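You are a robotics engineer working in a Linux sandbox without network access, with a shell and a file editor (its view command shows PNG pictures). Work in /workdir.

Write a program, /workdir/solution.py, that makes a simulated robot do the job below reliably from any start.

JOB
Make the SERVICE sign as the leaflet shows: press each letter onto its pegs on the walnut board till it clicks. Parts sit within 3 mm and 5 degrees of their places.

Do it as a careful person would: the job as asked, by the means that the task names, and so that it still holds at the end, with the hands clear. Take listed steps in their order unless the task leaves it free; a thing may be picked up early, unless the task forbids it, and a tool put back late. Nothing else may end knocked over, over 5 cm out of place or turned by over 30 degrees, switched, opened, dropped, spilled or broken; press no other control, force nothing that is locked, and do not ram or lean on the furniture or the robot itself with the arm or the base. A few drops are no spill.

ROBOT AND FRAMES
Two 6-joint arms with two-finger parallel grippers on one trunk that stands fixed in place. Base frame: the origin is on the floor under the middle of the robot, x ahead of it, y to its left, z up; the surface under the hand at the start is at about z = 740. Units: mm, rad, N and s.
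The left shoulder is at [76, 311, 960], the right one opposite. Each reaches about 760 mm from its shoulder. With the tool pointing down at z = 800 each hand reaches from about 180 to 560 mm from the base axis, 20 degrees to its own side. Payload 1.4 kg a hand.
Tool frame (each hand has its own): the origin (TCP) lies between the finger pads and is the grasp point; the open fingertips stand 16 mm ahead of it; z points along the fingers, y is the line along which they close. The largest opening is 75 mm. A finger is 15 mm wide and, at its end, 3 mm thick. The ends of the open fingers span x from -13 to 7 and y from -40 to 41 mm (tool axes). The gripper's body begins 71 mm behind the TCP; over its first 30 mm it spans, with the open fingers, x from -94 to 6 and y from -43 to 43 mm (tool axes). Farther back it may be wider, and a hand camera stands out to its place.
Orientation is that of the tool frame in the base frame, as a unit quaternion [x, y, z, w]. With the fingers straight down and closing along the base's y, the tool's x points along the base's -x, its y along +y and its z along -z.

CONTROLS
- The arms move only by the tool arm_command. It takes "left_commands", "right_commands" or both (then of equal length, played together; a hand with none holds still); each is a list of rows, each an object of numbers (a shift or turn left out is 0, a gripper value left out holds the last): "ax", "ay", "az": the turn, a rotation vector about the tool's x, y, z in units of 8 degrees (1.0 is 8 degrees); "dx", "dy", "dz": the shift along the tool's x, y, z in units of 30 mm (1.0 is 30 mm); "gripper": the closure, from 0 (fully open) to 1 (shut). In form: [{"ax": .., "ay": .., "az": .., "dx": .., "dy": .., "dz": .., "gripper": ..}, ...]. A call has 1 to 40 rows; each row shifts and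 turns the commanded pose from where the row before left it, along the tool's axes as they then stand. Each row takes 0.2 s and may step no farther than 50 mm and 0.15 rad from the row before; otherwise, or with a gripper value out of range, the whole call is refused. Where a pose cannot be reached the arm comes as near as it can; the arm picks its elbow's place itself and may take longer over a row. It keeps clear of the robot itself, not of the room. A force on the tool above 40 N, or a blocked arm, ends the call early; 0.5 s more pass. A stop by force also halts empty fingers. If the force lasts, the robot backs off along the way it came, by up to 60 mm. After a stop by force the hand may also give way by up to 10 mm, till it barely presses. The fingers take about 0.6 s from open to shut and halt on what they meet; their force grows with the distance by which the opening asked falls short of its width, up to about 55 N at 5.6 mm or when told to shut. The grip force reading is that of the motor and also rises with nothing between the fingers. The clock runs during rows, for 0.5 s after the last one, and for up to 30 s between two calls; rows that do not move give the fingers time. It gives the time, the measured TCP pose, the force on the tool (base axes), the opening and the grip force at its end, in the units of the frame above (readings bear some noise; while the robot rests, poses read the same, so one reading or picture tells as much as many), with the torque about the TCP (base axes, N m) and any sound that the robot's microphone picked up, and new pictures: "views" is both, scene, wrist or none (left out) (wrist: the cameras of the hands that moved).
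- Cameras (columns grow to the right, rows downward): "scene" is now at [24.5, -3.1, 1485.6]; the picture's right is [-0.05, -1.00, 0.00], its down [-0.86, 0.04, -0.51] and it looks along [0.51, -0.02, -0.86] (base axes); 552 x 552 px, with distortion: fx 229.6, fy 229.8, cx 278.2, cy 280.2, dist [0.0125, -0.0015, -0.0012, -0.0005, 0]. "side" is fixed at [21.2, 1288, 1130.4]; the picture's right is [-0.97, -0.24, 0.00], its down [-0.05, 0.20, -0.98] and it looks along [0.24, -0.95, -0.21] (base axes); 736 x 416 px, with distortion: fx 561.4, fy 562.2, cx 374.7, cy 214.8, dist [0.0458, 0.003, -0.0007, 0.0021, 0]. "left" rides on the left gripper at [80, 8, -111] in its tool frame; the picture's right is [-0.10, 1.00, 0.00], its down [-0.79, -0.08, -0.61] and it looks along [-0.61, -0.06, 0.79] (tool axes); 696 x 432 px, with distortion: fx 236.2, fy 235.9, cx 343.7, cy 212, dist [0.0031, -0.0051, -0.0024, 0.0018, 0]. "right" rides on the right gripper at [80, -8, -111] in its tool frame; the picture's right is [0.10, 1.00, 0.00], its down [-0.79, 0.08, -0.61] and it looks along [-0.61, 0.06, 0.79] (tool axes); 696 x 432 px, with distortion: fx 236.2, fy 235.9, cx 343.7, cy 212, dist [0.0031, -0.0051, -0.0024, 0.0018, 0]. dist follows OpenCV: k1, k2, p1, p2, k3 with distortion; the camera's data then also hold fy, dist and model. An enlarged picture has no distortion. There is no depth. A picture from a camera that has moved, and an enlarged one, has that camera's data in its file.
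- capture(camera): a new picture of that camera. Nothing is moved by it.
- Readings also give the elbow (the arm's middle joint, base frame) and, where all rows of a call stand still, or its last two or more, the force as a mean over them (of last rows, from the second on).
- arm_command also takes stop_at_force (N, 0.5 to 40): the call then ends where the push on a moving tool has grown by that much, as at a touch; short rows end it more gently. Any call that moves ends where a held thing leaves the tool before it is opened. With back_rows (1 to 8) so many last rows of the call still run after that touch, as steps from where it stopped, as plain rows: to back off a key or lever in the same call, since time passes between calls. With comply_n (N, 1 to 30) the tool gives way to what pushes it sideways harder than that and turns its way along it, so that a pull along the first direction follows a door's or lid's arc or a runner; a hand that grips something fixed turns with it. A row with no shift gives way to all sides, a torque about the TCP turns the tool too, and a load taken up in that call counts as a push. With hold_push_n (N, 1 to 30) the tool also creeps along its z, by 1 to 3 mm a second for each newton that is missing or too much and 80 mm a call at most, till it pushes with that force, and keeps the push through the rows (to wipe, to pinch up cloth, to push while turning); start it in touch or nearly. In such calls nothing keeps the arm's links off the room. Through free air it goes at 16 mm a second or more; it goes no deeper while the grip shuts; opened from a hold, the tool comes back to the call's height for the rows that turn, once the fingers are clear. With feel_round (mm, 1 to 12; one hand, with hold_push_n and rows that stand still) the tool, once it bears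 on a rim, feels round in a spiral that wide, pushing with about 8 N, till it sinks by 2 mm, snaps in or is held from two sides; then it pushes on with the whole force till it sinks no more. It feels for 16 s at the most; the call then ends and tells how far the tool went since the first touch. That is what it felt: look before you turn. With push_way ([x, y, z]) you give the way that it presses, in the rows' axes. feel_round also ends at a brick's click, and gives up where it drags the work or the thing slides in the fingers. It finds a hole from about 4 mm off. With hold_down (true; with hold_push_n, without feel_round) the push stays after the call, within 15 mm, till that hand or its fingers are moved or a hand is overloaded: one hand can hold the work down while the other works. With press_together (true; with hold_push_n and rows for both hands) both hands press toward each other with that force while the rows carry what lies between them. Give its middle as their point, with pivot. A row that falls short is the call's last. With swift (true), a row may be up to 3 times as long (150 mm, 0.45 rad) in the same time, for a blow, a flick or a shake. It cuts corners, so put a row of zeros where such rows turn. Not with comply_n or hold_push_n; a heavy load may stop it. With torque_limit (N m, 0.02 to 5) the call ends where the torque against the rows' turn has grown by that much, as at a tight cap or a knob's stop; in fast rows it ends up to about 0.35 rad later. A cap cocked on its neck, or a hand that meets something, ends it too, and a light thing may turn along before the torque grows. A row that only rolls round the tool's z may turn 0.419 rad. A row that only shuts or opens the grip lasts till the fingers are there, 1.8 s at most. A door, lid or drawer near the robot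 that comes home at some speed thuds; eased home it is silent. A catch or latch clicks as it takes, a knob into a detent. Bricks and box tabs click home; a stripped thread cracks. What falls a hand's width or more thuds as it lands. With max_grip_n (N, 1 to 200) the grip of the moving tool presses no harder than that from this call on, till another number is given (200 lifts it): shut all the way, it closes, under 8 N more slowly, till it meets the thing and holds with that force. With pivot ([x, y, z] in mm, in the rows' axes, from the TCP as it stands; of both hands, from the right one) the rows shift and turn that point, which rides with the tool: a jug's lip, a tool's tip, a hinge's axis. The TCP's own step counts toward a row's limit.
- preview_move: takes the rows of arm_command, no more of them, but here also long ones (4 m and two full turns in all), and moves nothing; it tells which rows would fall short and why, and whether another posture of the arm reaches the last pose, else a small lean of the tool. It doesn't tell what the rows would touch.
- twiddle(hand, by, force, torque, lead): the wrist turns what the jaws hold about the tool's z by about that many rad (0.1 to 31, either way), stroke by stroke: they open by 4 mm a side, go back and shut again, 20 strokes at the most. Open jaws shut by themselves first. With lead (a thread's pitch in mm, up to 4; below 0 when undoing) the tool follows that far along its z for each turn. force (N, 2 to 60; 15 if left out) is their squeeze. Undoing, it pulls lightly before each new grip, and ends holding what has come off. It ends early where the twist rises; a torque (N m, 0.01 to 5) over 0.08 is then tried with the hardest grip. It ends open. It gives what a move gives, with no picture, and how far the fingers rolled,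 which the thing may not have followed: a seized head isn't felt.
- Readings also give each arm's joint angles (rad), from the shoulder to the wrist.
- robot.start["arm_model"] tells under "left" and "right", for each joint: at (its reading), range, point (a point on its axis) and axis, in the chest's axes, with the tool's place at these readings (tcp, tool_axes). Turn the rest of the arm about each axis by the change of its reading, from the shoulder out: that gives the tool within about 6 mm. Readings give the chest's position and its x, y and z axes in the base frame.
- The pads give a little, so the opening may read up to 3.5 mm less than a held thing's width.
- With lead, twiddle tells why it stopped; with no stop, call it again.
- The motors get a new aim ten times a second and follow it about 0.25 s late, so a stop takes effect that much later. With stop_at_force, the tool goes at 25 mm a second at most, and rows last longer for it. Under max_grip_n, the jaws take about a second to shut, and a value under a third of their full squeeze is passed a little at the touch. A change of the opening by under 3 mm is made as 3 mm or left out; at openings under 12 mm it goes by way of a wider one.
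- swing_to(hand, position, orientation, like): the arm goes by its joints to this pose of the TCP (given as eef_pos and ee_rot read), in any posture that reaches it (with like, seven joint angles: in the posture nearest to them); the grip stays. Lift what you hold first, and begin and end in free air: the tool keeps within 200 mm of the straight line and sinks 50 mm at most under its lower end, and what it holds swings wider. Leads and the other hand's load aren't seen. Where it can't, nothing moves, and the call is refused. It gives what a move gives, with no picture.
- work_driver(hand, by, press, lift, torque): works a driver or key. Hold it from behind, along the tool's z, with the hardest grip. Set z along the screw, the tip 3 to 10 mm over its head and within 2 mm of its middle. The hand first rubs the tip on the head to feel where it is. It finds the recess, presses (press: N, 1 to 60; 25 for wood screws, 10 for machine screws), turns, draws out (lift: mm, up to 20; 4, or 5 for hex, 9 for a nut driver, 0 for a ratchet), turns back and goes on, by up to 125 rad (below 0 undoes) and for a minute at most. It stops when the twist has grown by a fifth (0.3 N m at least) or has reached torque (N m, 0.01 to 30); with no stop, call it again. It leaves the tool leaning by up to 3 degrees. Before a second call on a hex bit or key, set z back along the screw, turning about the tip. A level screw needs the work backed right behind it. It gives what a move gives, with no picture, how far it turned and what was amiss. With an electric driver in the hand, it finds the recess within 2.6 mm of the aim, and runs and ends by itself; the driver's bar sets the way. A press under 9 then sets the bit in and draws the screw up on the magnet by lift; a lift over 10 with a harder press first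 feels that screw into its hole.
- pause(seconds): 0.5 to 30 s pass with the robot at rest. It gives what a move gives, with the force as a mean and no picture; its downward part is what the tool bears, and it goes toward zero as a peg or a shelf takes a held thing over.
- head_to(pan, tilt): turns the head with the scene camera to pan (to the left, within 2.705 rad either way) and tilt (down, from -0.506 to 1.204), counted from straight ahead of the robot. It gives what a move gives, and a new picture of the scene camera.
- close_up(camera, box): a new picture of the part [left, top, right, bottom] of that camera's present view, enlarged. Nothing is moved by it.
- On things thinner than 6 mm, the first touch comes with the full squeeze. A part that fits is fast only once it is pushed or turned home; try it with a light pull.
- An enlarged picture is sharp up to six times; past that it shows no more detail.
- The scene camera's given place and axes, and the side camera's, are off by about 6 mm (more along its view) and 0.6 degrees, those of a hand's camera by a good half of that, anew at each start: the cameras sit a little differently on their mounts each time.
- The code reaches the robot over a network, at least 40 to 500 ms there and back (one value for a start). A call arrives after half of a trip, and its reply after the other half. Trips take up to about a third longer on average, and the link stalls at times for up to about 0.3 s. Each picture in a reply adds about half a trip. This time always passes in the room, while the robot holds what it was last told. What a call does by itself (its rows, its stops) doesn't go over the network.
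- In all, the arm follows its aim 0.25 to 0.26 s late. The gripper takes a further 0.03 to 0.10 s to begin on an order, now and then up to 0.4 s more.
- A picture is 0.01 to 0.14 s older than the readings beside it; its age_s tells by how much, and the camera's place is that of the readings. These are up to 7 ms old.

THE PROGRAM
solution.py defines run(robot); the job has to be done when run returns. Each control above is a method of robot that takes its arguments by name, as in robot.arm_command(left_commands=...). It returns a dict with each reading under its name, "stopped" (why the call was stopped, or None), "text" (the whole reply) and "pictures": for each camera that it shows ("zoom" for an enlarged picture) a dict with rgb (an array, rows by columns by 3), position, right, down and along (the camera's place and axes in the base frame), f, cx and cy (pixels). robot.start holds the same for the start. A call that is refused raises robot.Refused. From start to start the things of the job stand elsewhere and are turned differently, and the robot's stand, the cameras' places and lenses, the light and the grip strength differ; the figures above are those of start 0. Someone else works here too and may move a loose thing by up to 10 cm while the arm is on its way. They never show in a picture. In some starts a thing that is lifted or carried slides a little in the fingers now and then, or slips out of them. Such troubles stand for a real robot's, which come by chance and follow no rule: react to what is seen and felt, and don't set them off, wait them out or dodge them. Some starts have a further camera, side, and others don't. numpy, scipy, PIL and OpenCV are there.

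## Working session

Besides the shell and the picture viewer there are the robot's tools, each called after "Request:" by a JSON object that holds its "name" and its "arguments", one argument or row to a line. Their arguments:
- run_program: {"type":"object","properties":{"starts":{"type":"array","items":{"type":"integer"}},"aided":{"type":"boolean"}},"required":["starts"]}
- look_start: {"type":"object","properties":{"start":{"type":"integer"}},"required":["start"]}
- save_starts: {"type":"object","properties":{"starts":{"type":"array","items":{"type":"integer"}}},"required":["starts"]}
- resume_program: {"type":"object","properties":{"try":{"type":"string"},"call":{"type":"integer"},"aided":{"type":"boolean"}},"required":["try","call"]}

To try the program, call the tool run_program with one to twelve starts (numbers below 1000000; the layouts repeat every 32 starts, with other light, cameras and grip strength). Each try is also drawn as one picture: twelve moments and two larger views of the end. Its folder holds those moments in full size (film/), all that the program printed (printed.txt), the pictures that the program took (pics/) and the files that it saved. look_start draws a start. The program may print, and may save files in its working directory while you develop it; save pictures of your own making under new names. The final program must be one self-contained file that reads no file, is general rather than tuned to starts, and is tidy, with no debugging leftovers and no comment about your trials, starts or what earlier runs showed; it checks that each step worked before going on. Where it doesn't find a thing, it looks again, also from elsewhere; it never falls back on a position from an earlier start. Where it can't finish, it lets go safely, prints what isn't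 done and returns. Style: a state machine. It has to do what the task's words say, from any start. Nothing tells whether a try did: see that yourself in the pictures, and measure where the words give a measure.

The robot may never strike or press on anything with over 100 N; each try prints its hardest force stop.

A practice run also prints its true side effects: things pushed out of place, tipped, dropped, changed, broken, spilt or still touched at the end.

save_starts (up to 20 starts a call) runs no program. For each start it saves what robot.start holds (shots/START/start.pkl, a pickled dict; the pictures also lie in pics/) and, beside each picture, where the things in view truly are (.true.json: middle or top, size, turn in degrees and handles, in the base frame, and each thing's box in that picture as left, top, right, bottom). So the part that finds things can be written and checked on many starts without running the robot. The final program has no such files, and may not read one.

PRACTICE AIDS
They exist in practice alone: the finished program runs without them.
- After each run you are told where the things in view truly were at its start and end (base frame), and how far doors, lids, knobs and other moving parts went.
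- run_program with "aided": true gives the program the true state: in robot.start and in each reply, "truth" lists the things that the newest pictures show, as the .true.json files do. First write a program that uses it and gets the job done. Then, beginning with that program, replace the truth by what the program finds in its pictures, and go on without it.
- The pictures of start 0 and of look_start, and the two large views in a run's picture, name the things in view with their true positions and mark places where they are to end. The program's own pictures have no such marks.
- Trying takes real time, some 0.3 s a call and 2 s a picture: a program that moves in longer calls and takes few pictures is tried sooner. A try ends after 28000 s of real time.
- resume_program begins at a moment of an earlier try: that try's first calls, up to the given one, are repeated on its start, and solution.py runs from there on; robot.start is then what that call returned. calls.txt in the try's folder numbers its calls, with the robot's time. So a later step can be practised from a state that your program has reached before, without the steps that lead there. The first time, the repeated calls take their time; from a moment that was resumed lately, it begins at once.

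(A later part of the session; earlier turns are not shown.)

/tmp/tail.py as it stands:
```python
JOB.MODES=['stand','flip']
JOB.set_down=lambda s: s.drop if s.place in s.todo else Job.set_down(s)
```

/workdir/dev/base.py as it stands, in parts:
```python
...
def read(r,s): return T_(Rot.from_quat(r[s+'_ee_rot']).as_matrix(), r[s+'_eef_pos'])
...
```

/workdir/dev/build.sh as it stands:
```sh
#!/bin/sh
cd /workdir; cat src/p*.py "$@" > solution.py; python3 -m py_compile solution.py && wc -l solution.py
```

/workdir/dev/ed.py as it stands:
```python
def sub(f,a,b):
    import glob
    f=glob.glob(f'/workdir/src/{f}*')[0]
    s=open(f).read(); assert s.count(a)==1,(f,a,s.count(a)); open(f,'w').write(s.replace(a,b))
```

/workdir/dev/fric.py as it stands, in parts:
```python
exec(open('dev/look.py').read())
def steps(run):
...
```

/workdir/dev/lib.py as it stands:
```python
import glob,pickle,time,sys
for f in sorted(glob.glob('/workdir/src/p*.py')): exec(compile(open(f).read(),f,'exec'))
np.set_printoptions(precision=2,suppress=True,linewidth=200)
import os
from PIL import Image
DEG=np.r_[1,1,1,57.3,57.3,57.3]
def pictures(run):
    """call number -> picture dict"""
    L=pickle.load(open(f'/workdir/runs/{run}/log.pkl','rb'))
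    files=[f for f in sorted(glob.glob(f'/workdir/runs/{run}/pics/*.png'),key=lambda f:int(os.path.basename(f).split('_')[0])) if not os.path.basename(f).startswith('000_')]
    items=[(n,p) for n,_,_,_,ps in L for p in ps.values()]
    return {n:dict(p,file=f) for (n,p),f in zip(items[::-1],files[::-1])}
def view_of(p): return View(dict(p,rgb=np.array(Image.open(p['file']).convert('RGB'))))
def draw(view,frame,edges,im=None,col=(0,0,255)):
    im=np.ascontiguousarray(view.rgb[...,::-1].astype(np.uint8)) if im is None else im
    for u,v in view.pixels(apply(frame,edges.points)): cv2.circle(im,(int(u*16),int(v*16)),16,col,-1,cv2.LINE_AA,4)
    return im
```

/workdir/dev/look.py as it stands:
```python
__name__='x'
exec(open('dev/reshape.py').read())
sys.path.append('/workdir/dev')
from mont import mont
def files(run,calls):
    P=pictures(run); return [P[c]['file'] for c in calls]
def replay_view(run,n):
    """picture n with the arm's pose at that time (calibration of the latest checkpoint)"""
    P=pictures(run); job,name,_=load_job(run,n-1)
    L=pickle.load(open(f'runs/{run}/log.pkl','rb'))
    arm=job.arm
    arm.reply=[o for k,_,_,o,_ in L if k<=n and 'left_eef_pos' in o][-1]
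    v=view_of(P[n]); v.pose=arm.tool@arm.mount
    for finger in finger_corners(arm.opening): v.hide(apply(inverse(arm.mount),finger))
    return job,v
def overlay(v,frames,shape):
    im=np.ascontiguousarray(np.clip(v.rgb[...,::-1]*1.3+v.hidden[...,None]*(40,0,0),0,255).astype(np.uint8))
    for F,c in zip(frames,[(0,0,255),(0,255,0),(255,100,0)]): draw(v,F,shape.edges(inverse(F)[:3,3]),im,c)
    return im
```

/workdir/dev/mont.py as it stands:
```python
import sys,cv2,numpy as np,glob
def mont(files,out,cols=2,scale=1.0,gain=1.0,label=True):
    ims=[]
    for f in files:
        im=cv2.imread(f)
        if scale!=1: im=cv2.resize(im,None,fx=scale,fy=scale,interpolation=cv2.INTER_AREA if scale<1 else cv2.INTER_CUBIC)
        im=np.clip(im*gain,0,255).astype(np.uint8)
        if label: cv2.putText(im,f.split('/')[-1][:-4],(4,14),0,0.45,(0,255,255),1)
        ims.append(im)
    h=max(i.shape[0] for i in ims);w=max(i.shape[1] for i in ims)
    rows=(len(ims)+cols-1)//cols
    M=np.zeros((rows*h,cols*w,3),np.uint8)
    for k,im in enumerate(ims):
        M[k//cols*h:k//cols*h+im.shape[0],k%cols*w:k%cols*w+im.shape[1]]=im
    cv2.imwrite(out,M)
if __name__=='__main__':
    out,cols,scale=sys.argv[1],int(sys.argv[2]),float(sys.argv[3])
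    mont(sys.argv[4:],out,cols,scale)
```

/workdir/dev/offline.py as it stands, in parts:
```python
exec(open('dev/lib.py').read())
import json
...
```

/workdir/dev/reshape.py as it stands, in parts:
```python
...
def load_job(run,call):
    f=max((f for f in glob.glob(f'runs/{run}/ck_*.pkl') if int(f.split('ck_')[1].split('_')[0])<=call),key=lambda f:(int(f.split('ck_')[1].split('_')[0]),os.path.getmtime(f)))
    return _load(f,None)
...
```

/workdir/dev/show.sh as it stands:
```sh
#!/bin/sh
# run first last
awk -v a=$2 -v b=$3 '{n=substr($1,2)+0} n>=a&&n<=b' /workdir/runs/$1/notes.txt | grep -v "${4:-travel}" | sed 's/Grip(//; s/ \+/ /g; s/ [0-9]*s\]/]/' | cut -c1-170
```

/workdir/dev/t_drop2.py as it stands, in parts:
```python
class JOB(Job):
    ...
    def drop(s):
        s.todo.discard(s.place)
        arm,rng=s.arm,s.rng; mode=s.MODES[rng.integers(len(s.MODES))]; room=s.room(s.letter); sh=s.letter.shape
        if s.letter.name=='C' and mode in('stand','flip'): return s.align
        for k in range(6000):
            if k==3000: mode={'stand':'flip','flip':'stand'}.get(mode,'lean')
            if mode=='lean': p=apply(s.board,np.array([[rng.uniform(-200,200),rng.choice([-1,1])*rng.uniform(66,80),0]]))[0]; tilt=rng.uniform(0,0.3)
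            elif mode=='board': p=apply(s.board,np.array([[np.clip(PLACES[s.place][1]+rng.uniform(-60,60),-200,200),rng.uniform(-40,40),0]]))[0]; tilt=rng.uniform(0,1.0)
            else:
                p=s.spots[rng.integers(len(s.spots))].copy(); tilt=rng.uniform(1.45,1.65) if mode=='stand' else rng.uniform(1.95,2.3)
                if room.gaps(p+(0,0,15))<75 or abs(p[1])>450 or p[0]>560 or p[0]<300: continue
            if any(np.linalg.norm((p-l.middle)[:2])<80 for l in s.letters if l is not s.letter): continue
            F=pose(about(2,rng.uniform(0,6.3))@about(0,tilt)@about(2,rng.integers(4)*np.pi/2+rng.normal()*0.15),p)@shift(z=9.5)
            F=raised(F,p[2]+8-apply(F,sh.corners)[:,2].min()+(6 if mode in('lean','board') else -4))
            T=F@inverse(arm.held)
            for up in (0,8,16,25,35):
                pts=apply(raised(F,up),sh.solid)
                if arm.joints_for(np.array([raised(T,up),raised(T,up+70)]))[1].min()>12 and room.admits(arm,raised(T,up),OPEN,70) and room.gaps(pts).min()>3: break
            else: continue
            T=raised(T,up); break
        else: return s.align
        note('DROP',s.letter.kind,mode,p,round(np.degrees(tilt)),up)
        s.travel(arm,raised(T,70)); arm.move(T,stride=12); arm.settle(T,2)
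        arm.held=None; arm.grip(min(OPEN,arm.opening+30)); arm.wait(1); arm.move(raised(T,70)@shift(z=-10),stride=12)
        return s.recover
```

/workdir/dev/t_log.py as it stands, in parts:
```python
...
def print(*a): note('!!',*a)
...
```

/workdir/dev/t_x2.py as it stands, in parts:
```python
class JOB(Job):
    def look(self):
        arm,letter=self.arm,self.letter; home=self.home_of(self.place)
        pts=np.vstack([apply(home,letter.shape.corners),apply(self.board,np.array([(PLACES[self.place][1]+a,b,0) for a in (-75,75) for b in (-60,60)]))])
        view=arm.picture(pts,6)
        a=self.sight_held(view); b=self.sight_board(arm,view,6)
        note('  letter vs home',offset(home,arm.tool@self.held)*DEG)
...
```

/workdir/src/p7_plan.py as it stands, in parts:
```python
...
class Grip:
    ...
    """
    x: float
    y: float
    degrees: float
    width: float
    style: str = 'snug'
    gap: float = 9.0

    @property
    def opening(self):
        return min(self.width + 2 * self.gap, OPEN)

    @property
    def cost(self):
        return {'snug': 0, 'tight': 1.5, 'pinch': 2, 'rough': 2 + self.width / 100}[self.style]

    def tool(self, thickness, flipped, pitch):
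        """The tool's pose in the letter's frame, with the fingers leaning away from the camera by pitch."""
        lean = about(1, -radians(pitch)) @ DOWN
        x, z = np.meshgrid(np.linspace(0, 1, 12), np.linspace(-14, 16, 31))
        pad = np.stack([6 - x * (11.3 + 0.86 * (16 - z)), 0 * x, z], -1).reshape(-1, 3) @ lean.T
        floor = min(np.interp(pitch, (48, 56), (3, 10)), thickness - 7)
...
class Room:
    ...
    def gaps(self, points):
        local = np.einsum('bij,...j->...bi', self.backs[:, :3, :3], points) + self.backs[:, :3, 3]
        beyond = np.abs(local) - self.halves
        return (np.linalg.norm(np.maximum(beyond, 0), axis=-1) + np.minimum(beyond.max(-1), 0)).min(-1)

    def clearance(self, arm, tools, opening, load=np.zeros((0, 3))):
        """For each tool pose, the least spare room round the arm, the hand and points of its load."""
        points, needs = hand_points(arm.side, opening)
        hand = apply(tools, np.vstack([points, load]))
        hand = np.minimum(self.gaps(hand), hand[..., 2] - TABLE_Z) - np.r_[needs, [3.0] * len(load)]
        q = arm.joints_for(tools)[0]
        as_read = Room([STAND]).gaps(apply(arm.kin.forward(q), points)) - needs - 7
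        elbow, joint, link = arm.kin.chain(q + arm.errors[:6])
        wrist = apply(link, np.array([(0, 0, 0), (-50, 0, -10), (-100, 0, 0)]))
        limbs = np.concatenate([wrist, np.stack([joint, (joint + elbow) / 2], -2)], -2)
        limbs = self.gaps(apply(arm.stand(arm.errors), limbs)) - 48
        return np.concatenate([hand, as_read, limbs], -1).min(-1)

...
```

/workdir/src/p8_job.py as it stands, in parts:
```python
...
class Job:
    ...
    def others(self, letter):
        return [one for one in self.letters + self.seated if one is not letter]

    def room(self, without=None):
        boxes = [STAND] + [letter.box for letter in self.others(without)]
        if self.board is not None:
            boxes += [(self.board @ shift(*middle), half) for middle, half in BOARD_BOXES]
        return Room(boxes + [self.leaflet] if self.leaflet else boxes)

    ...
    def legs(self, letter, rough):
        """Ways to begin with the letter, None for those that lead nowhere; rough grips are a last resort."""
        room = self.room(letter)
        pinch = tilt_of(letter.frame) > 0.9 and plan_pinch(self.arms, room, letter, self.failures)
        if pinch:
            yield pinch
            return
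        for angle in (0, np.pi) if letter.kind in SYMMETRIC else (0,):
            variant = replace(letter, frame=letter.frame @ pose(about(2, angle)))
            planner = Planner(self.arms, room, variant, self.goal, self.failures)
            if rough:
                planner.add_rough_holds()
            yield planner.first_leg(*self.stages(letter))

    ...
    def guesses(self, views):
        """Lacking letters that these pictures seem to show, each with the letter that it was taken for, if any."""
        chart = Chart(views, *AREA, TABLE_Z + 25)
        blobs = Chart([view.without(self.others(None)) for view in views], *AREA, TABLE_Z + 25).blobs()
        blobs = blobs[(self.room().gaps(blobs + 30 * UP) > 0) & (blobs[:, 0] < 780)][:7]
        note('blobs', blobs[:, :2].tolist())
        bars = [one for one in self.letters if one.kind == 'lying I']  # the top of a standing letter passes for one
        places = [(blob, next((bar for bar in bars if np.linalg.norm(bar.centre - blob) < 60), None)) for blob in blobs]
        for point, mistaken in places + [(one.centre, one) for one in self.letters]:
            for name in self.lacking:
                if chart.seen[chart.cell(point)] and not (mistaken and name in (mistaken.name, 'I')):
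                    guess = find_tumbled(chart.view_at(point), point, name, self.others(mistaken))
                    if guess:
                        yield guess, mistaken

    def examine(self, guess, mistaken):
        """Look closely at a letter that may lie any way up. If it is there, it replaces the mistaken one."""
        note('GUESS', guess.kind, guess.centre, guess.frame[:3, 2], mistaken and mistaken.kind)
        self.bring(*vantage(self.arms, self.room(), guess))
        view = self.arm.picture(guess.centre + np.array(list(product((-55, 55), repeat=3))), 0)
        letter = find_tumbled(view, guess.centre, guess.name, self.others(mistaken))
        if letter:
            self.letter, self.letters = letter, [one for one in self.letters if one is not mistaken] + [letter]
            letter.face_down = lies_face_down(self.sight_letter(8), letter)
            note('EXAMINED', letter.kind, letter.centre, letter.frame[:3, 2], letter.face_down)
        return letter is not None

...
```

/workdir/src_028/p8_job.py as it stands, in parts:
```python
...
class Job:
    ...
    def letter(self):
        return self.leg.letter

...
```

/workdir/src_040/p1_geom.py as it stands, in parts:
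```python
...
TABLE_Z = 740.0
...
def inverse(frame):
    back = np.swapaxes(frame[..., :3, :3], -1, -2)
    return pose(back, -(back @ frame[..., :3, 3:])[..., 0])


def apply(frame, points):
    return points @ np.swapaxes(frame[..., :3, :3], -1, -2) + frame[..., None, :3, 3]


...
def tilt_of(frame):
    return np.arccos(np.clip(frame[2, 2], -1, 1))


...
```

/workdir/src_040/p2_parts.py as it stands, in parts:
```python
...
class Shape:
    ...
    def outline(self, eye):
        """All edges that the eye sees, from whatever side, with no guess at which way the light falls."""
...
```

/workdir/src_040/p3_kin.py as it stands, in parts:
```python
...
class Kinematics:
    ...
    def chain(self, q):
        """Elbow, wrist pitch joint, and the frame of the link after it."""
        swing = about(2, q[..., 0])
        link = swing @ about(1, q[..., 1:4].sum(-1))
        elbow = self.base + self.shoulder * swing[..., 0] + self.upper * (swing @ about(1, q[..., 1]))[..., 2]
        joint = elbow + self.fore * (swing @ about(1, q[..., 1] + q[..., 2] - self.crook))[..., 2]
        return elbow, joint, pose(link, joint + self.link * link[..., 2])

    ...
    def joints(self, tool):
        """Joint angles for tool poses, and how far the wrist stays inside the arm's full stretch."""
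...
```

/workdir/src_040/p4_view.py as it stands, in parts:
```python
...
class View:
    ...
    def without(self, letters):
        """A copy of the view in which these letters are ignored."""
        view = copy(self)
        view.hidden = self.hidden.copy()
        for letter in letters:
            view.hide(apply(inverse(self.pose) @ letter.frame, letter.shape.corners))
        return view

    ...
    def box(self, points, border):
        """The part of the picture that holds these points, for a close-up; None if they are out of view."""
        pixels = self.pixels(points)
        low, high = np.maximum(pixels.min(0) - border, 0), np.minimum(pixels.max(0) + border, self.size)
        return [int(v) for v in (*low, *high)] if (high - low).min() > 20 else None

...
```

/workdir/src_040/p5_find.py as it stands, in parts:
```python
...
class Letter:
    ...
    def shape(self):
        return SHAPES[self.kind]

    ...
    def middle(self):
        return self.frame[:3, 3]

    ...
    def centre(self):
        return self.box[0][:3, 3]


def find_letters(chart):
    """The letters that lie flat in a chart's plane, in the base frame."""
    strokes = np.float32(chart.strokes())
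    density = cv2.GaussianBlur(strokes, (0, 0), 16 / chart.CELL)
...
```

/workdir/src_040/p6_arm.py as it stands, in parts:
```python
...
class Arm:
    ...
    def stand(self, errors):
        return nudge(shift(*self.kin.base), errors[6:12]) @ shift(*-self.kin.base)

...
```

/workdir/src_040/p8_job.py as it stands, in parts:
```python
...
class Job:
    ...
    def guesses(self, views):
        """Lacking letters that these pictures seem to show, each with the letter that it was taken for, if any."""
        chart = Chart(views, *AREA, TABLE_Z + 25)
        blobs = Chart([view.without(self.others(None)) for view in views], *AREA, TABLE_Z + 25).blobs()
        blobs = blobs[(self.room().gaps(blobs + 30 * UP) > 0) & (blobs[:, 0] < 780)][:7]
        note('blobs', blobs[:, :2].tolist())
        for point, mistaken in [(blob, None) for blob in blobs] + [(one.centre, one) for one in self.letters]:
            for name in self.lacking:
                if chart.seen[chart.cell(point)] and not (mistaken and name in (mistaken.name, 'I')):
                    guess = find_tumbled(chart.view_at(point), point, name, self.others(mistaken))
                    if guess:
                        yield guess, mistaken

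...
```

```bash
cd /workdir; python3 - <<'E'
exec(open('dev/lib.py').read()); exec(open('dev/look.py').read())
ims=[]
for r,k in (('041_start0',293),('041_start0',319),('041_start7',113),('041_start7',128)):
    job,v=replay_view(r,k); l=job.letter; v2=v.without(job.others(l))
    im=np.ascontiguousarray(np.clip(v.rgb[...,::-1]*1.2+v2.hidden[...,None]*(80,0,0),0,255).astype(np.uint8))
    F=inverse(v.pose)@l.frame
    draw(v,F,l.shape.outline(inverse(F)[:3,3]),im); print(im.shape,[(o.kind,o.middle.round()) for o in job.others(l)])
    s=400/max(im.shape[:2]); im=cv2.resize(im,None,fx=s,fy=s); ims.append(cv2.copyMakeBorder(im,0,400-im.shape[0],0,400-im.shape[1],0))
cv2.imwrite('/tmp/v.png',np.hstack(ims))
E
```

```text
(434, 696, 3) [('C', array([350., 276., 759.])), ('L', array([570., 127., 759.])), ('V', array([ 289., -295.,  759.])), ('F', array([ 418., -395.,  759.])), ('E', array([309., 526., 759.])), ('lying I', array([218., 339., 754.])), ('lying I', array([371., 421., 754.])), ('S', array([437., 105., 781.])), ('E', array([437.,  41., 781.]))]
(434, 696, 3) [('C', array([350., 276., 759.])), ('L', array([570., 127., 759.])), ('V', array([ 289., -295.,  759.])), ('F', array([ 418., -395.,  759.])), ('E', array([309., 526., 759.])), ('lying I', array([218., 339., 754.])), ('lying I', array([371., 421., 754.])), ('S', array([437., 105., 781.])), ('E', array([437.,  41., 781.]))]
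(434, 696, 3) [('C', array([303., 489., 759.])), ('R', array([ 569., -202.,  759.])), ('V', array([ 318., -469.,  759.])), ('L', array([569., 227., 759.])), ('E', array([ 655., -334.,  759.])), ('F', array([ 421., -297.,  759.])), ('lying I', array([651., 289., 754.])), ('lying I', array([514., 470., 754.])), ('S', array([436., 203., 781.]))]
(434, 696, 3) [('C', array([303., 489., 759.])), ('R', array([ 569., -202.,  759.])), ('V', array([ 318., -469.,  759.])), ('L', array([569., 227., 759.])), ('E', array([ 655., -334.,  759.])), ('F', array([ 421., -297.,  759.])), ('lying I', array([651., 289., 754.])), ('lying I', array([514., 470., 754.])), ('S', array([436., 203., 781.]))]
```

View /tmp/v.png

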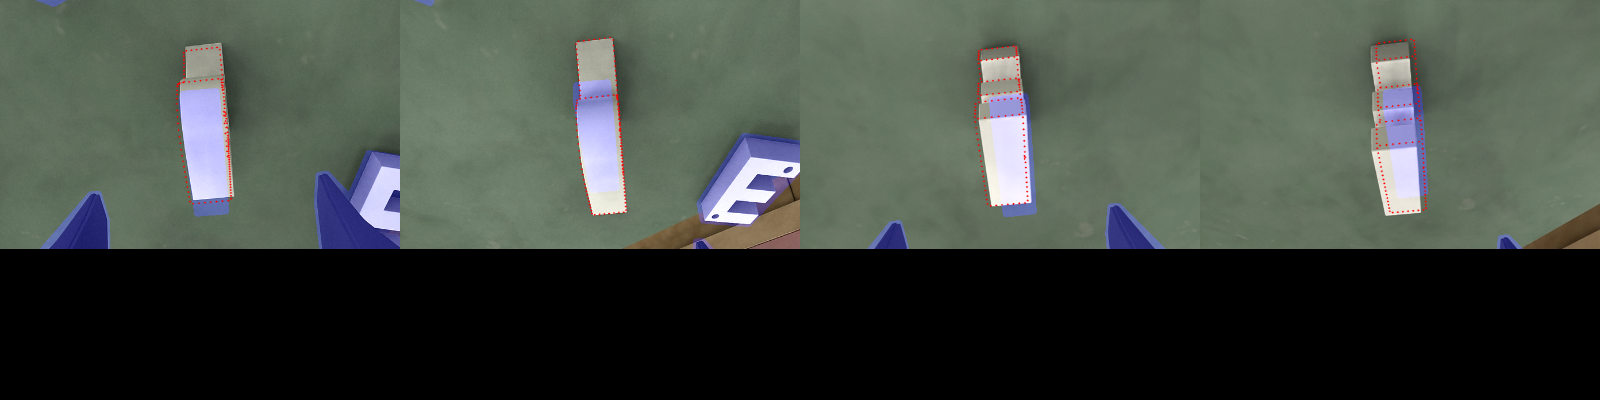

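```bash
cd /workdir; python3 - <<'E'
exec(open('dev/ed.py').read())
sub('p8','''        bars = [one for one in self.letters if one.kind == 'lying I']  # the top of a standing letter passes for one
        places = [(blob, next((bar for bar in bars if np.linalg.norm(bar.centre - blob) < 60), None)) for blob in blobs]
        for point, mistaken in places + [(one.centre, one) for one in self.letters]:
''','''        for point, mistaken in [(blob, None) for blob in blobs] + [(one.centre, one) for one in self.letters]:
''')
sub('p8','''            self.letter, self.letters = letter, [one for one in self.letters if one is not mistaken] + [letter]
''','''            real = [one for one in self.letters if one is not mistaken and not letter.passes_for(one)]
            self.letter, self.letters = letter, real + [letter]
''')
sub('p5','''    @property
    def middle(self):''','''    @property
    def standing(self):
        return tilt_of(self.frame) > 0.9

    @property
    def middle(self):''')
sub('p5','''        return self.box[0][:3, 3]
''','''        return self.box[0][:3, 3]

    def passes_for(self, other):
        """Whether the other letter may be just the top of this one, seen from above."""
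        return self.standing and other.kind == 'lying I' and np.linalg.norm(self.centre - other.centre) < 70
''')
sub('p8',"pinch = tilt_of(letter.frame) > 0.9 and plan_pinch","pinch = letter.standing and plan_pinch")
E
dev/show.sh 041_start4 640 710 'travel\|arch' | tail -60; dev/show.sh 041_start6 455 500 'sink' | head -30
```

```text
[673] press pose 10.000000000000012 (np.float64(12.458660794051596), np.float64(0.19480021521943627))
[674] >> None ['hardest press of base, trunk or arm so far: 45 N', 'stops so far: 1']
[675] >> None ['hardest press of base, trunk or arm so far: 45 N', 'stops so far: 1']
[676] >> None ['hardest press of base, trunk or arm so far: 45 N', 'stops so far: 1']
[677] >> None ['hardest press of base, trunk or arm so far: 45 N', 'stops so far: 1']
[677] sink [ 1.14 1.22 10.6 ] [-1.3 -0.4 0.1]
[678] >> None ['hardest press of base, trunk or arm so far: 45 N', 'stops so far: 1']
[678] sink [-0.58 0.18 7.19] [-2.8 -1.6 1.1]
[679] >> None ['hardest press of base, trunk or arm so far: 45 N', 'stops so far: 1']
[679] sink [-0.69 -0.13 3.95] [-0.2 0.5 0. ]
[680] >> None ['hardest press of base, trunk or arm so far: 45 N', 'stops so far: 1']
[680] sink [-0.5 -0.23 2.14] [-1.2 -0.6 1.1]
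[681] >> None ['hardest press of base, trunk or arm so far: 45 N', 'stops so far: 1']
[681] sink [ 0.22 -1.33 2.87] [1.9 0.5 2. ]
[682] >> None ['hardest press of base, trunk or arm so far: 45 N', 'stops so far: 1']
[682] sink [-0.41 0.67 1.97] [ 0.2 -0.8 4.8]
[683] >> None ['heard: snap', 'hardest press of base, trunk or arm so far: 45 N', 'stops so far: 1']
[683] press 12.0 [ 492.6 -191.26 796.19] [-2.6 -1.4 13.7]
[684] >> None ['hardest press of base, trunk or arm so far: 45 N', 'stops so far: 1']
[685] >> None ['hardest press of base, trunk or arm so far: 45 N', 'stops so far: 1']
[686] >> None ['hardest press of base, trunk or arm so far: 45 N', 'stops so far: 1']
[687] letter I 1.0 0.97 [-0.34 0.51 -1.49 0.13 0.11 0.21]
[687] letter lying I 0.55 0.82 [ 1.82 1.7 1.06 1.82 -0.08 -0.01]
[687] board 0.8 [-0.22 0.14 -0.1 0. 0.14 0.24]
[687] INSPECT I [-0.18 0.18 -0.72 0.32 -0.01 0.07] True
[687] PLAN C [503.64 296.11 759. ] 2.16 left x=-17.5, y=0, degrees=0, width=14, style='snug', gap=9.0) True 0 (array([310., 30.]), -112)
[688] >> None ['hardest press of base, trunk or arm so far: 45 N', 'stops so far: 1']
[689] >> None ['hardest press of base, trunk or arm so far: 45 N', 'stops so far: 1']
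[690] letter C 1.0 0.99 [-1.23 -0.98 -0.59 0.39 0.2 -0.05]
[690] holes C [1. 1. 1.01]
[691] >> None ['hardest press of base, trunk or arm so far: 45 N', 'stops so far: 1']
[692] >> None ['hardest press of base, trunk or arm so far: 45 N', 'stops so far: 1']
[693] >> None ['hardest press of base, trunk or arm so far: 45 N', 'stops so far: 1']
[694] letter C 1.0 0.96 [-0.36 -0.47 0.02 0.08 -0.08 0.13]
[695] >> None ['hardest press of base, trunk or arm so far: 45 N', 'stops so far: 1']
[695] sink [ 1.11 0.16 20.8 ] [-1.8 -0.3 0.4]
[696] >> None ['hardest press of base, trunk or arm so far: 45 N', 'stops so far: 1']
[696] sink [ 2.09 -0.12 17.49] [ 0.8 0. -0.3]
[697] >> None ['hardest press of base, trunk or arm so far: 45 N', 'stops so far: 1']
[697] sink [-0.94 0.22 11.66] [ 1.4 -0.7 0.1]
[698] >> None ['hardest press of base, trunk or arm so far: 45 N', 'stops so far: 1']
[698] sink [ 1.24 -0.43 8.92] [2.3 0.5 0.2]
[699] >> None ['hardest press of base, trunk or arm so far: 45 N', 'stops so far: 1']
[699] sink [0.41 0.04 4.83] [ 0.1 -0.4 0.1]
[700] >> None ['hardest press of base, trunk or arm so far: 45 N', 'stops so far: 1']
[700] sink [-1.82 -0.38 -1.42] [-2.3 0.7 -1.3]
[701] >> None ['hardest press of base, trunk or arm so far: 45 N', 'stops so far: 1']
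[701] shut 13.8 57.9 [ 1.18 -0.63 1.53 0.1 0.28 0.13]
[702] >> None ['hardest press of base, trunk or arm so far: 45 N', 'stops so far: 1']
[703] >> None ['hardest press of base, trunk or arm so far: 45 N', 'stops so far: 1']
[704] >> None ['hardest press of base, trunk or arm so far: 45 N', 'stops so far: 1']
[705] >> None ['hardest press of base, trunk or arm so far: 45 N', 'stops so far: 1']
[706] >> None ['hardest press of base, trunk or arm so far: 45 N', 'stops so far: 1']
[707] held 0.9 0.63 [-0.08 0.9 -0.38 0.05 0.03 1.52]
[707] board 0.53 [ 1.34 -0.15 0.53 -0.52 -0.65 -0.29]
[707] letter vs home [-123.61 -107.96 12.09 0.46 0.69 1.78]
[707] !! insert: the C does not go onto its pegs
[708] >> None ['hardest press of base, trunk or arm so far: 45 N', 'stops so far: 1']
[709] >> None ['hardest press of base, trunk or arm so far: 45 N', 'stops so far: 1']
[710] >> None ['hardest press of base, trunk or arm so far: 45 N', 'stops so far: 1']
[462] >> None ['heard: snap']
[462] press 12.0 [436.58 -80.6 796.09] [-1.6 0.2 16.8]
[464] arch (0, 0, 0) 1.4
[464] travel left [430.48 -79.61 804.48] 5
[466] letter I 0.97 0.98 [-1.68 2.79 -2.63 0.52 -0.37 0.07]
[466] letter lying I 0.49 0.84 [-3.97 4.23 0.96 1.16 0.23 0.2 ]
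[466] board 0.84 [-1.64 0.76 -0.13 -0.04 0.1 0.23]
[466] INSPECT I [-0.16 0.68 -0.89 0.24 -0.65 -0.04] True
[466] PLAN C [550.43 412.5 759. ] 2.35 left x=-17.5, y=0, degrees=0, width=14, style='snug', gap=9.0) False 10 (array([280., 90.]), 0)
[466] arch (0, 0, 25) 1.5
[466] travel left [534.84 403.77 814.8 ] 22
[468] letter C 1.0 0.99 [ 1.32 5.78 -0.39 -0.23 -0.27 -0.43]
[468] holes C [1. 1. 1.]
[470] letter C 1.0 0.97 [ 0.04 -0.22 -0.49 -0.09 -0.03 0.11]
[477] shut 13.7 50.7 [-0.45 0.81 1.19 -0.28 -0.06 0.26]
[478] arch (0, 0, 60) 0.0
[478] travel left [ 443.22 -112.67 817. ] 33
[479] >> None ['left hand out of reach, approached as far as the arm can: row 15 (row 15: joint 4 at its end (1 is at the shoulder); short by 20.0 mm and 0.087 rad)']
[479] !! align: left arm: it fell short
[481] arch (0, 0, 0) 2.5
[481] travel left [539.98 315.21 814.8 ] 19
[483] held 0.93 0.64 [-0.06 -1.05 0.32 -0.12 -0.15 -0.05]
[494] PLAN C [551.04 330.27 759. ] 2.34 left x=-17.5, y=0, degrees=0, width=14, style='snug', gap=9.0) False 10 (array([280., 60.]), 0)
[494] arch (0, 0, 0) 6.8
[494] travel left [541.05 315.46 814.8 ] 2
[496] letter C 1.0 0.99 [-1.52 -0.3 -0.03 -0.17 -0.14 -0.14]
[496] holes C [1.01 1. 1.01]
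[499] letter C 1.0 0.96 [ 0.04 0.3 -0.05 -0.06 -0.13 -0. ]
```

```bash
cd /workdir; grep -n "^\[58[0-9] " runs/041_start4/notes.txt | cut -c1-420 | head -12; python3 - <<'E'
exec(open('dev/lib.py').read()); exec(open('dev/look.py').read())
L=pickle.load(open('runs/041_start4/log.pkl','rb'))
job,_,_=load_job('041_start4',586)
for n,name,k,o,_ in L:
    if 584<=n<=588 and 'left_eef_pos' in o:
        arm=job.arms[0]; arm.reply=o; q=arm.kin.joints(arm.reading)[0]; e,j,link=arm.kin.chain(q+arm.errors[:6])
        print(n,o['left_eef_pos'],np.degrees(q).round(),'elbow',e,'joint',j,'link',link[:3,3],job.room().clearance(arm,arm.tool,arm.opening), o['left_contact_force'])
E
```

```text
544:[580 924s] shut 17.9 57.9 [ 0.22  0.17  1.23  0.12  0.36 -0.09]
545:[582 927s] DROP lying I stand [340. 420. 740.] 84 35
546:[582 927s]    arch (0, 0, 60) 6.3
547:[582 927s] travel left [336.88 404.77 863.45] 46
548:[585 941s]    >> None ['the left forearm leant on something, up to 25 N']
549:[586 943s]    >> None ['the left forearm leant on something, up to 43 N', 'hardest press of base, trunk or arm so far: 43 N']
550:[587 944s]    >> stopped in row 3 (left hand): the arm was blocked (forearm on something outside); the commanded pose is now the measured one ['the left forearm leant on something, up to 46 N', 'hardest press of base, trunk or arm so far: 45 N', 'stops so far: 1', 'stopped in row 3 (left hand): the arm was blocked (forearm on something outside); the commanded pose is now the measured one']
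551:[587 944s] !! drop: left arm: stopped in row 3 (left hand): the arm was blocked (forearm on something outside); the commanded pose is now the measured one
552:[588 945s]    >> None ['hardest press of base, trunk or arm so far: 45 N', 'stops so far: 1']
553:[589 946s]    arch (0, 0, 40) 4.5
554:[589 946s] travel left [336.23 393.77 814.94] 43
584 [332.2, 398.8, 860.0] [-16.  48. 129.  76. -79. 113.] elbow [ 271.46  241.3  1132.77] joint [337.58 222.93 890.13] link [268.8  242.04 870.94] 36.242594136313414 [-0.5, 2.0, 0.5]
585 [339.9, 395.3, 816.9] [-17.  59. 122.  76. -80. 113.] elbow [ 299.94  232.19 1090.53] joint [345.33 219.35 842.82] link [275.45 239.12 829.1 ] 28.170721527224032 [0.3, -1.0, 4.8]
586 [340.3, 394.7, 813.1] [-17.  61. 121.  78. -80. 112.] elbow [ 303.78  230.51 1082.96] joint [346.74 218.25 834.79] link [276.27 238.36 825.15] 20.456396369805816 [2.4, 0.8, 8.4]
587 [340.6, 394.9, 818.6] [-17.  60. 121.  80. -80. 114.] elbow [ 301.35  231.65 1087.85] joint [347.65 218.53 840.33] link [276.97 238.56 832.11] 21.160975210668994 [0.0, 0.0, 1.6]
588 [340.4, 395.2, 816.8] [-16.  60. 122.  79. -80. 114.] elbow [ 301.18  231.99 1088.31] joint [347.1  219.02 840.71] link [276.65 238.91 830.48] 21.10651350164892 [0.5, 0.5, 0.6]
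```

```bash
cd /workdir; grep -l "leant on\|hardest press" runs/0[34]*/notes.txt; python3 - <<'E'
exec(open('dev/ed.py').read())
sub('p7','''        limbs = np.concatenate([wrist, np.stack([joint, (joint + elbow) / 2], -2)], -2)
        limbs = self.gaps(apply(arm.stand(arm.errors), limbs)) - 48
''','''        limbs = apply(arm.stand(arm.errors), np.concatenate([wrist, np.stack([joint, (joint + elbow) / 2], -2)], -2))
        limbs = np.minimum(self.gaps(limbs), limbs[..., 2] - TABLE_Z + (0, 0, 30, 0, 0)) - 48
''')
s=open('dev/t_drop2.py').read()
s=s.replace("return s.align\n","return s.align if s.leg.stage is None else s.set_down\n")
open('dev/t_drop2.py','w').write(s)
E
dev/build.sh dev/t_log.py dev/t_drop2.py /tmp/tail.py
```

```text
runs/031_start2/notes.txt
runs/041_start4/notes.txt
runs/041_start6/notes.txt
2171 solution.py
```

Request:
{"name": "run_program", "arguments": {
  "starts": [0,7,9,10]
}}

```text
start 0: the program ran to its end; ended at 3836 s after 1101 calls; force stops 0; side effects: sg e1 on the floor; picture: runs/042_start0/film.png
truly, at the start (base frame, mm): letter s middle [567.0, 363.0, 749.0], turned -164.0 degrees; letter e middle [455.0, 261.0, 749.0], turned 5.0 degrees; letter r middle [570.0, -74.0, 749.0], turned 17.0 degrees; letter v middle [283.0, -292.0, 749.0], turned -13.0 degrees; letter i middle [214.0, 344.0, 747.0], turned -93.0 degrees; letter c middle [346.0, 279.0, 749.0], turned 119.0 degrees; letter e middle [541.0, -487.0, 749.0], turned 8.0 degrees; letter f middle [412.0, -392.0, 749.0], turned -96.0 degrees; letter l middle [565.0, 130.0, 749.0], turned -95.0 degrees
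truly, at the end (base frame, mm): letter s middle [432.0, 107.0, 772.0], turned -90.0 degrees; letter e middle [328.0, 409.0, 9.0], turned 54.0 degrees; letter r middle [520.0, 335.0, 749.0], turned -2.0 degrees; letter v middle [283.0, -292.0, 749.0], turned -13.0 degrees; letter i middle [214.0, 344.0, 747.0], turned -93.0 degrees; letter c middle [346.0, 279.0, 749.0], turned 119.0 degrees; letter e middle [432.0, 44.0, 772.0], turned -90.0 degrees; letter f middle [412.0, -392.0, 749.0], turned -96.0 degrees
placed 2

start 7: the program ran to its end; ended at 1252 s after 803 calls; force stops 0; side effects: none; picture: runs/042_start7/film.png
truly, at the start (base frame, mm): letter s middle [386.0, 380.0, 749.0], turned 152.0 degrees; letter e middle [583.0, 134.0, 749.0], turned 102.0 degrees; letter r middle [561.0, -198.0, 749.0], turned 27.0 degrees; letter v middle [307.0, -464.0, 749.0], turned -77.0 degrees; letter i middle [647.0, 291.0, 747.0], turned -86.0 degrees; letter c middle [302.0, 495.0, 749.0], turned 92.0 degrees; letter e middle [644.0, -331.0, 749.0], turned -3.0 degrees; letter f middle [412.0, -292.0, 749.0], turned -96.0 degrees
truly, at the end (base frame, mm): letter s middle [432.0, 207.0, 772.0], turned 90.0 degrees; letter e middle [432.0, 144.0, 772.0], turned -90.0 degrees; letter r middle [432.0, 81.0, 772.0], turned -90.0 degrees; letter v middle [432.0, 12.0, 772.0], turned -90.0 degrees; letter i middle [432.0, -39.0, 772.0], turned 90.0 degrees; letter c middle [432.0, -87.0, 772.0], turned -90.0 degrees; letter e middle [432.0, -149.0, 772.0], turned -90.0 degrees
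placed 7

start 9: the program ran to its end; ended at 1368 s after 611 calls; force stops 0; side effects: sg e1 on the floor; picture: runs/042_start9/film.png
truly, at the start (base frame, mm): letter s middle [308.0, 207.0, 749.0], turned -164.0 degrees; letter e middle [490.0, 352.0, 749.0], turned -168.0 degrees; letter r middle [280.0, -234.0, 749.0], turned -103.0 degrees; letter v middle [517.0, -503.0, 749.0], turned -99.0 degrees; letter i middle [432.0, 254.0, 747.0], turned -15.0 degrees; letter c middle [334.0, 430.0, 749.0], turned 82.0 degrees; letter e middle [577.0, -309.0, 749.0], turned -158.0 degrees; letter f middle [412.0, -392.0, 749.0], turned -96.0 degrees; letter l middle [565.0, 130.0, 749.0], turned -95.0 degrees
truly, at the end (base frame, mm): letter s middle [432.0, 107.0, 772.0], turned -90.0 degrees; letter e middle [547.0, 674.0, 9.0], turned 179.0 degrees; letter r middle [432.0, -19.0, 772.0], turned -90.0 degrees; letter v middle [432.0, -88.0, 772.0], turned -90.0 degrees; letter i middle [432.0, -139.0, 772.0], turned 90.0 degrees; letter c middle [432.0, -186.0, 772.0], turned -90.0 degrees; letter e middle [432.0, 44.0, 772.0], turned -90.0 degrees; letter f middle [412.0, -392.0, 749.0], turned -96.0 degrees
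placed 6

start 10: the program ran to its end; ended at 1185 s after 226 calls; force stops 0; side effects: none; picture: runs/042_start10/film.png
truly, at the start (base frame, mm): letter s middle [601.0, -7.0, 749.0], turned 25.0 degrees; letter e middle [530.0, 450.0, 749.0], turned 168.0 degrees; letter r middle [322.0, -115.0, 749.0], turned -39.0 degrees; letter v middle [616.0, -274.0, 749.0], turned -173.0 degrees; letter i middle [310.0, 194.0, 747.0], turned -64.0 degrees; letter c middle [443.0, 354.0, 749.0], turned -111.0 degrees; letter e middle [597.0, -121.0, 749.0], turned -28.0 degrees; letter f middle [412.0, -292.0, 749.0], turned -96.0 degrees; letter l middle [565.0, 230.0, 749.0], turned -95.0 degrees
truly, at the end (base frame, mm): letter s middle [655.0, 57.0, 749.0], turned 28.0 degrees; letter e middle [530.0, 450.0, 749.0], turned 168.0 degrees; letter r middle [322.0, -115.0, 749.0], turned -39.0 degrees; letter v middle [616.0, -274.0, 749.0], turned -173.0 degrees; letter i middle [310.0, 194.0, 747.0], turned -64.0 degrees; letter c middle [443.0, 354.0, 749.0], turned -111.0 degrees; letter e middle [597.0, -121.0, 749.0], turned -28.0 degrees
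placed 0
```

```bash
cd /workdir; python3 dev/summ.py 042 | cut -c1-900; grep "leant" runs/041_start6/notes.txt | cut -c1-200 | head -3; for s in 0 9 10; do grep -h "DROP" runs/042_start$s/notes.txt; done; dev/show.sh 042_start10 20 230 'travel\|arch\|sink\|  drag\|tumbled . \[\]\|blobs' | head -40
```

```text
042_start0 Sl [STAND] bSl tip x bSlP tip Sl> Sl p El [STAND] <234 search: left arm: it fell short> <264 search: left arm: it fell short> <295 search: left arm: it fell short> <327 search: left arm: it fell short> Er> Er p Rl> [FLIP] <489 search: left arm: it fell short> <516 search: left arm: it fell short> <544 search: left arm: it fell short> <571 search: left arm: it fell short> <601 search: left arm: it fell short> <630 search: left arm: it fell short> <657 search: left arm: it fell short> <687 search: left arm: it fell short> <719 search: left arm: it fell short> <747 search: left arm: it fell short> <774 search: left arm: it fell short> <774 survey: it found no way there; nothing moved> <799 search: left arm: it fell short> <828 search: left arm: it fell short> <857 search: left arm: it fell short> <885 search: left arm: it fell short> <913 search: left arm: it fell short> <940 sea
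042_start7 Sl p El> <67 approach: E is not where it was> El> [STAND] x ElP tip El> El p Rr [STAND] Rr p Vr [STAND] x VrP tip x VrP tip Vr> Vr p il> [STAND] Il x ilP tip il> il Il p Cl> Cr p Er> [STAND] Er Er> Er tip Er p END7 803c 1252s
042_start9 Sl p El [STAND] Er p Rr [STAND] Rl> Rl p Vr p il> il Il> Ir p Cl> Cr p END6 611c 1368s
042_start10 Sl> <26 grasp: S is not where it was> x x bSlP <94 approach: back of S is not where it was> x x bSlP <139 approach: back of S is not where it was> x x bSlP <191 approach: back of S is not where it was> END0 226c 1184s
[172 296s]    >> None ['the right forearm leant on something, up to 5 N']
[173 297s]    >> None ['the right forearm leant on something, up to 5 N']
[174 298s]    >> None ['the right forearm leant on something, up to 7 N']
[34 75s] DROP S stand [520. 450. 740.] 83 25
[198 308s] DROP E stand [490. 450. 740.] 84 35
[457 1158s] DROP R flip [520. 360. 740.] 112 16
[78 129s] DROP E stand [550. 420. 740.] 85 35
[174 356s] DROP R stand [310. 210. 740.] 87 35
[21] board 0.76 [-0.17 3.89 0.52 0.47 0.34 -0.35]
[21] errors True [ 77.28 -10.01 -108.65] [-0.53 0.65 0.21 2.53 0.6 0.55] [18.48 1.95 1.67] [-0.26 -0.24 -0.06]
[22] PLAN S [610.88 -8.83 759. ] 2.66 left x=0.3, y=-15, degrees=32, width=46, style='snug', gap=9.0) True 35 (array([310., 390.]), -158)
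[24] letter S 0.92 0.98 [0.88 4.48 2.84 1.04 0.59 0.01]
[26] letter S 0.02 0.1 [-17.44 -3.73 0.43 0.09 0.13 2.12]
[26] letter S 0.07 0.2 [-21.39 19.54 3.19 0.81 -0.03 1.96]
[26] !! grasp: the S is not where it was
[32] survey [441.88 29.21 760.7 ] [('lying I', [320.0, 193.0, 754.0]), ('C', [454.0, 352.0, 759.0]), ('V', [625.0, -276.0, 759.0]), ('L', [576.0, 229.0, 759.0]), ('R', [3
[36] tumbled S [np.float64(0.71), np.float64(0.66)]
[36] GUESS back of S [319.82 192.41 748.54] [-0.56 0.83 -0.01] lying I
[42] tumbled S [np.float64(0.86), np.float64(0.84), np.float64(0.77)]
[42] GUESS S [317.85 215.21 761.19] [ 0.4 -0.58 0.71] lying I
[58] tumbled S [np.float64(0.71), np.float64(0.7), np.float64(0.7)]
[58] GUESS S [550.01 195.99 773.22] [0.03 0.4 0.91] None
[61] tumbled S [np.float64(0.81), np.float64(0.8), np.float64(0.8)]
[61] GUESS S [562.58 598.4 762.28] [0.01 0.26 0.97] None
[63] tumbled S [np.float64(0.73), np.float64(0.72)]
[63] GUESS back of S [563.83 215.39 764.03] [0.04 0.39 0.92] L
[70] survey [441.88 29.21 760.7 ] [('lying I', [320.0, 193.0, 754.0]), ('C', [454.0, 352.0, 759.0]), ('V', [625.0, -276.0, 759.0]), ('L', [576.0, 229.0, 759.0]), ('R', [3
[74] tumbled S [np.float64(0.71), np.float64(0.66)]
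[74] GUESS back of S [319.7 192.34 748.8 ] [-0.56 0.83 -0.01] lying I
[80] tumbled S [np.float64(0.91), np.float64(0.84), np.float64(0.8)]
[80] GUESS S [318.5 215.88 761.46] [ 0.4 -0.58 0.71] lying I
[82] tumbled S [np.float64(0.6)]
[83] tilted letter back of S 0.75 0.87569124 [ 0.05 0.15 0.04 0.04 0.03 -0.28]
[83] EXAMINED back of S [313.24 188.27 767.88] [-0.56 0.83 0.02] True
[87] tumbled I [np.float64(0.73), np.float64(0.7), np.float64(0.63)]
[87] GUESS I [681.24 33.46 777.86] [-0.48 0.3 0.82] None
[89] tumbled I [np.float64(0.74), np.float64(0.71), np.float64(0.71)]
[90] tilted letter lying I 0.83 1.0 [ 0.09 1.7 -0.21 0.28 -0.01 0.02]
[90] EXAMINED lying I [685.79 71.96 781.23] [-0.8 -0.01 0.6 ] False
[90] PLAN back of S [307.95 196.15 768.1 ] 3.0 left x=np.float64(10.0), y=np.float64(27.5), degrees=0, width=19.0, style='pinch', gap=11) False 0 None
[92] tilted letter back of S 0.59 0.87057394 [ 3.23 -2.3 1.09 -1.17 0.49 -3.46]
[92] GUESS back of S [313.24 188.27 767.88] [-0.56 0.83 0.02] back of S
[94] !! approach: the back of S is not where it was
[99] survey [441.88 29.21 760.7 ] [('lying I', [320.0, 193.0, 754.0]), ('C', [454.0, 352.0, 759.0]), ('V', [625.0, -276.0, 759.0]), ('L', [576.0, 229.0, 759.0]), ('R', [3
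[103] tumbled S [np.float64(0.71)]
[103] GUESS back of S [319.84 192.43 748.49] [-0.56 0.83 -0.01] lying I
[109] tumbled S [np.float64(0.88), np.float64(0.88), np.float64(0.83)]
[109] GUESS S [312.69 216.3 762.16] [ 0.42 -0.62 0.66] lying I
```

```bash
cd /workdir; python3 - <<'E'
exec(open('dev/lib.py').read()); exec(open('dev/look.py').read())
P=pictures('042_start10'); print(sorted(P)[:45])
ks=[24,26,31,82,89,83]
ims=[]
for k in ks:
    im=cv2.imread(P[k]['file']); s=500/max(im.shape[:2]); im=cv2.resize(im,None,fx=s,fy=s); ims.append(cv2.copyMakeBorder(im,0,500-im.shape[0],0,500-im.shape[1],0))
cv2.imwrite('/tmp/v.png',np.vstack([np.hstack(ims[:3]),np.hstack(ims[3:])]))
E
grep "fell short\|out of reach" runs/042_start0/notes.txt | head -3 | cut -c1-300; dev/show.sh 042_start0 222 235 'tumbled' | head -20
```

```text
[3, 4, 5, 6, 8, 9, 11, 13, 16, 17, 19, 21, 24, 26, 29, 30, 31, 32, 33, 34, 35, 36, 38, 40, 42, 44, 46, 48, 51, 53, 56, 58, 61, 63, 65, 67, 68, 69, 70, 71, 72, 73, 74, 76, 78]
[234 455s]    >> None ["left hand out of reach, approached as far as the arm can: row 15 (row 15: the arm would meet the robot's body; short by 5.0 mm and 0.0 rad)"]
[234 455s] !! search: left arm: it fell short
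[264 582s]    >> None ["left hand out of reach, approached as far as the arm can: row 15 (row 15: the arm would meet the robot's body; short by 4.0 mm and 0.017 rad)"]
[223] arch (0, 0, 0) 90.4
[223] travel left [480. 450. 870.] 14
[225] blobs []
[225] arch (0, 0, 0) 54.0
[225] travel left [490. 130. 870.] 14
[227] blobs [[448.0, 166.0], [472.0, -298.0], [432.0, 42.0], [398.0, -96.0], [480.0, -96.0], [472.0, -160.0], [404.0, -144.0]]
[227] GUESS E [572.96 -80.47 748.73] [-0.01 -0. 1. ] R
[227] arch (0, 0, 0) 57.3
[227] travel left [ 120. 519.9 1000.1] 27
[228] arch (0, 0, 0) 57.4
[228] travel right [545.54 -92.21 850.82] 31
[230] arch (0, 0, 0) 58.9
[230] travel right [ 290. -110. 870.] 13
[232] blobs [[432.0, -312.0], [496.0, -122.0], [252.0, 508.0], [318.0, 510.0], [150.0, 508.0], [436.0, 512.0]]
[232] GUESS E [215.37 359.74 740.09] [-0.04 0.36 0.93] lying I
[232] arch (0, 0, 0) 64.4
[232] travel right [ 120. -520.1 1000.1] 28
[233] arch (30, 0, 0) 1.5
[233] travel left [215.37 359.74 841.09] 15
[234] >> None ["left hand out of reach, approached as far as the arm can: row 15 (row 15: the arm would meet the robot's body; short by 5.0 mm and 0.0 rad)"]
```

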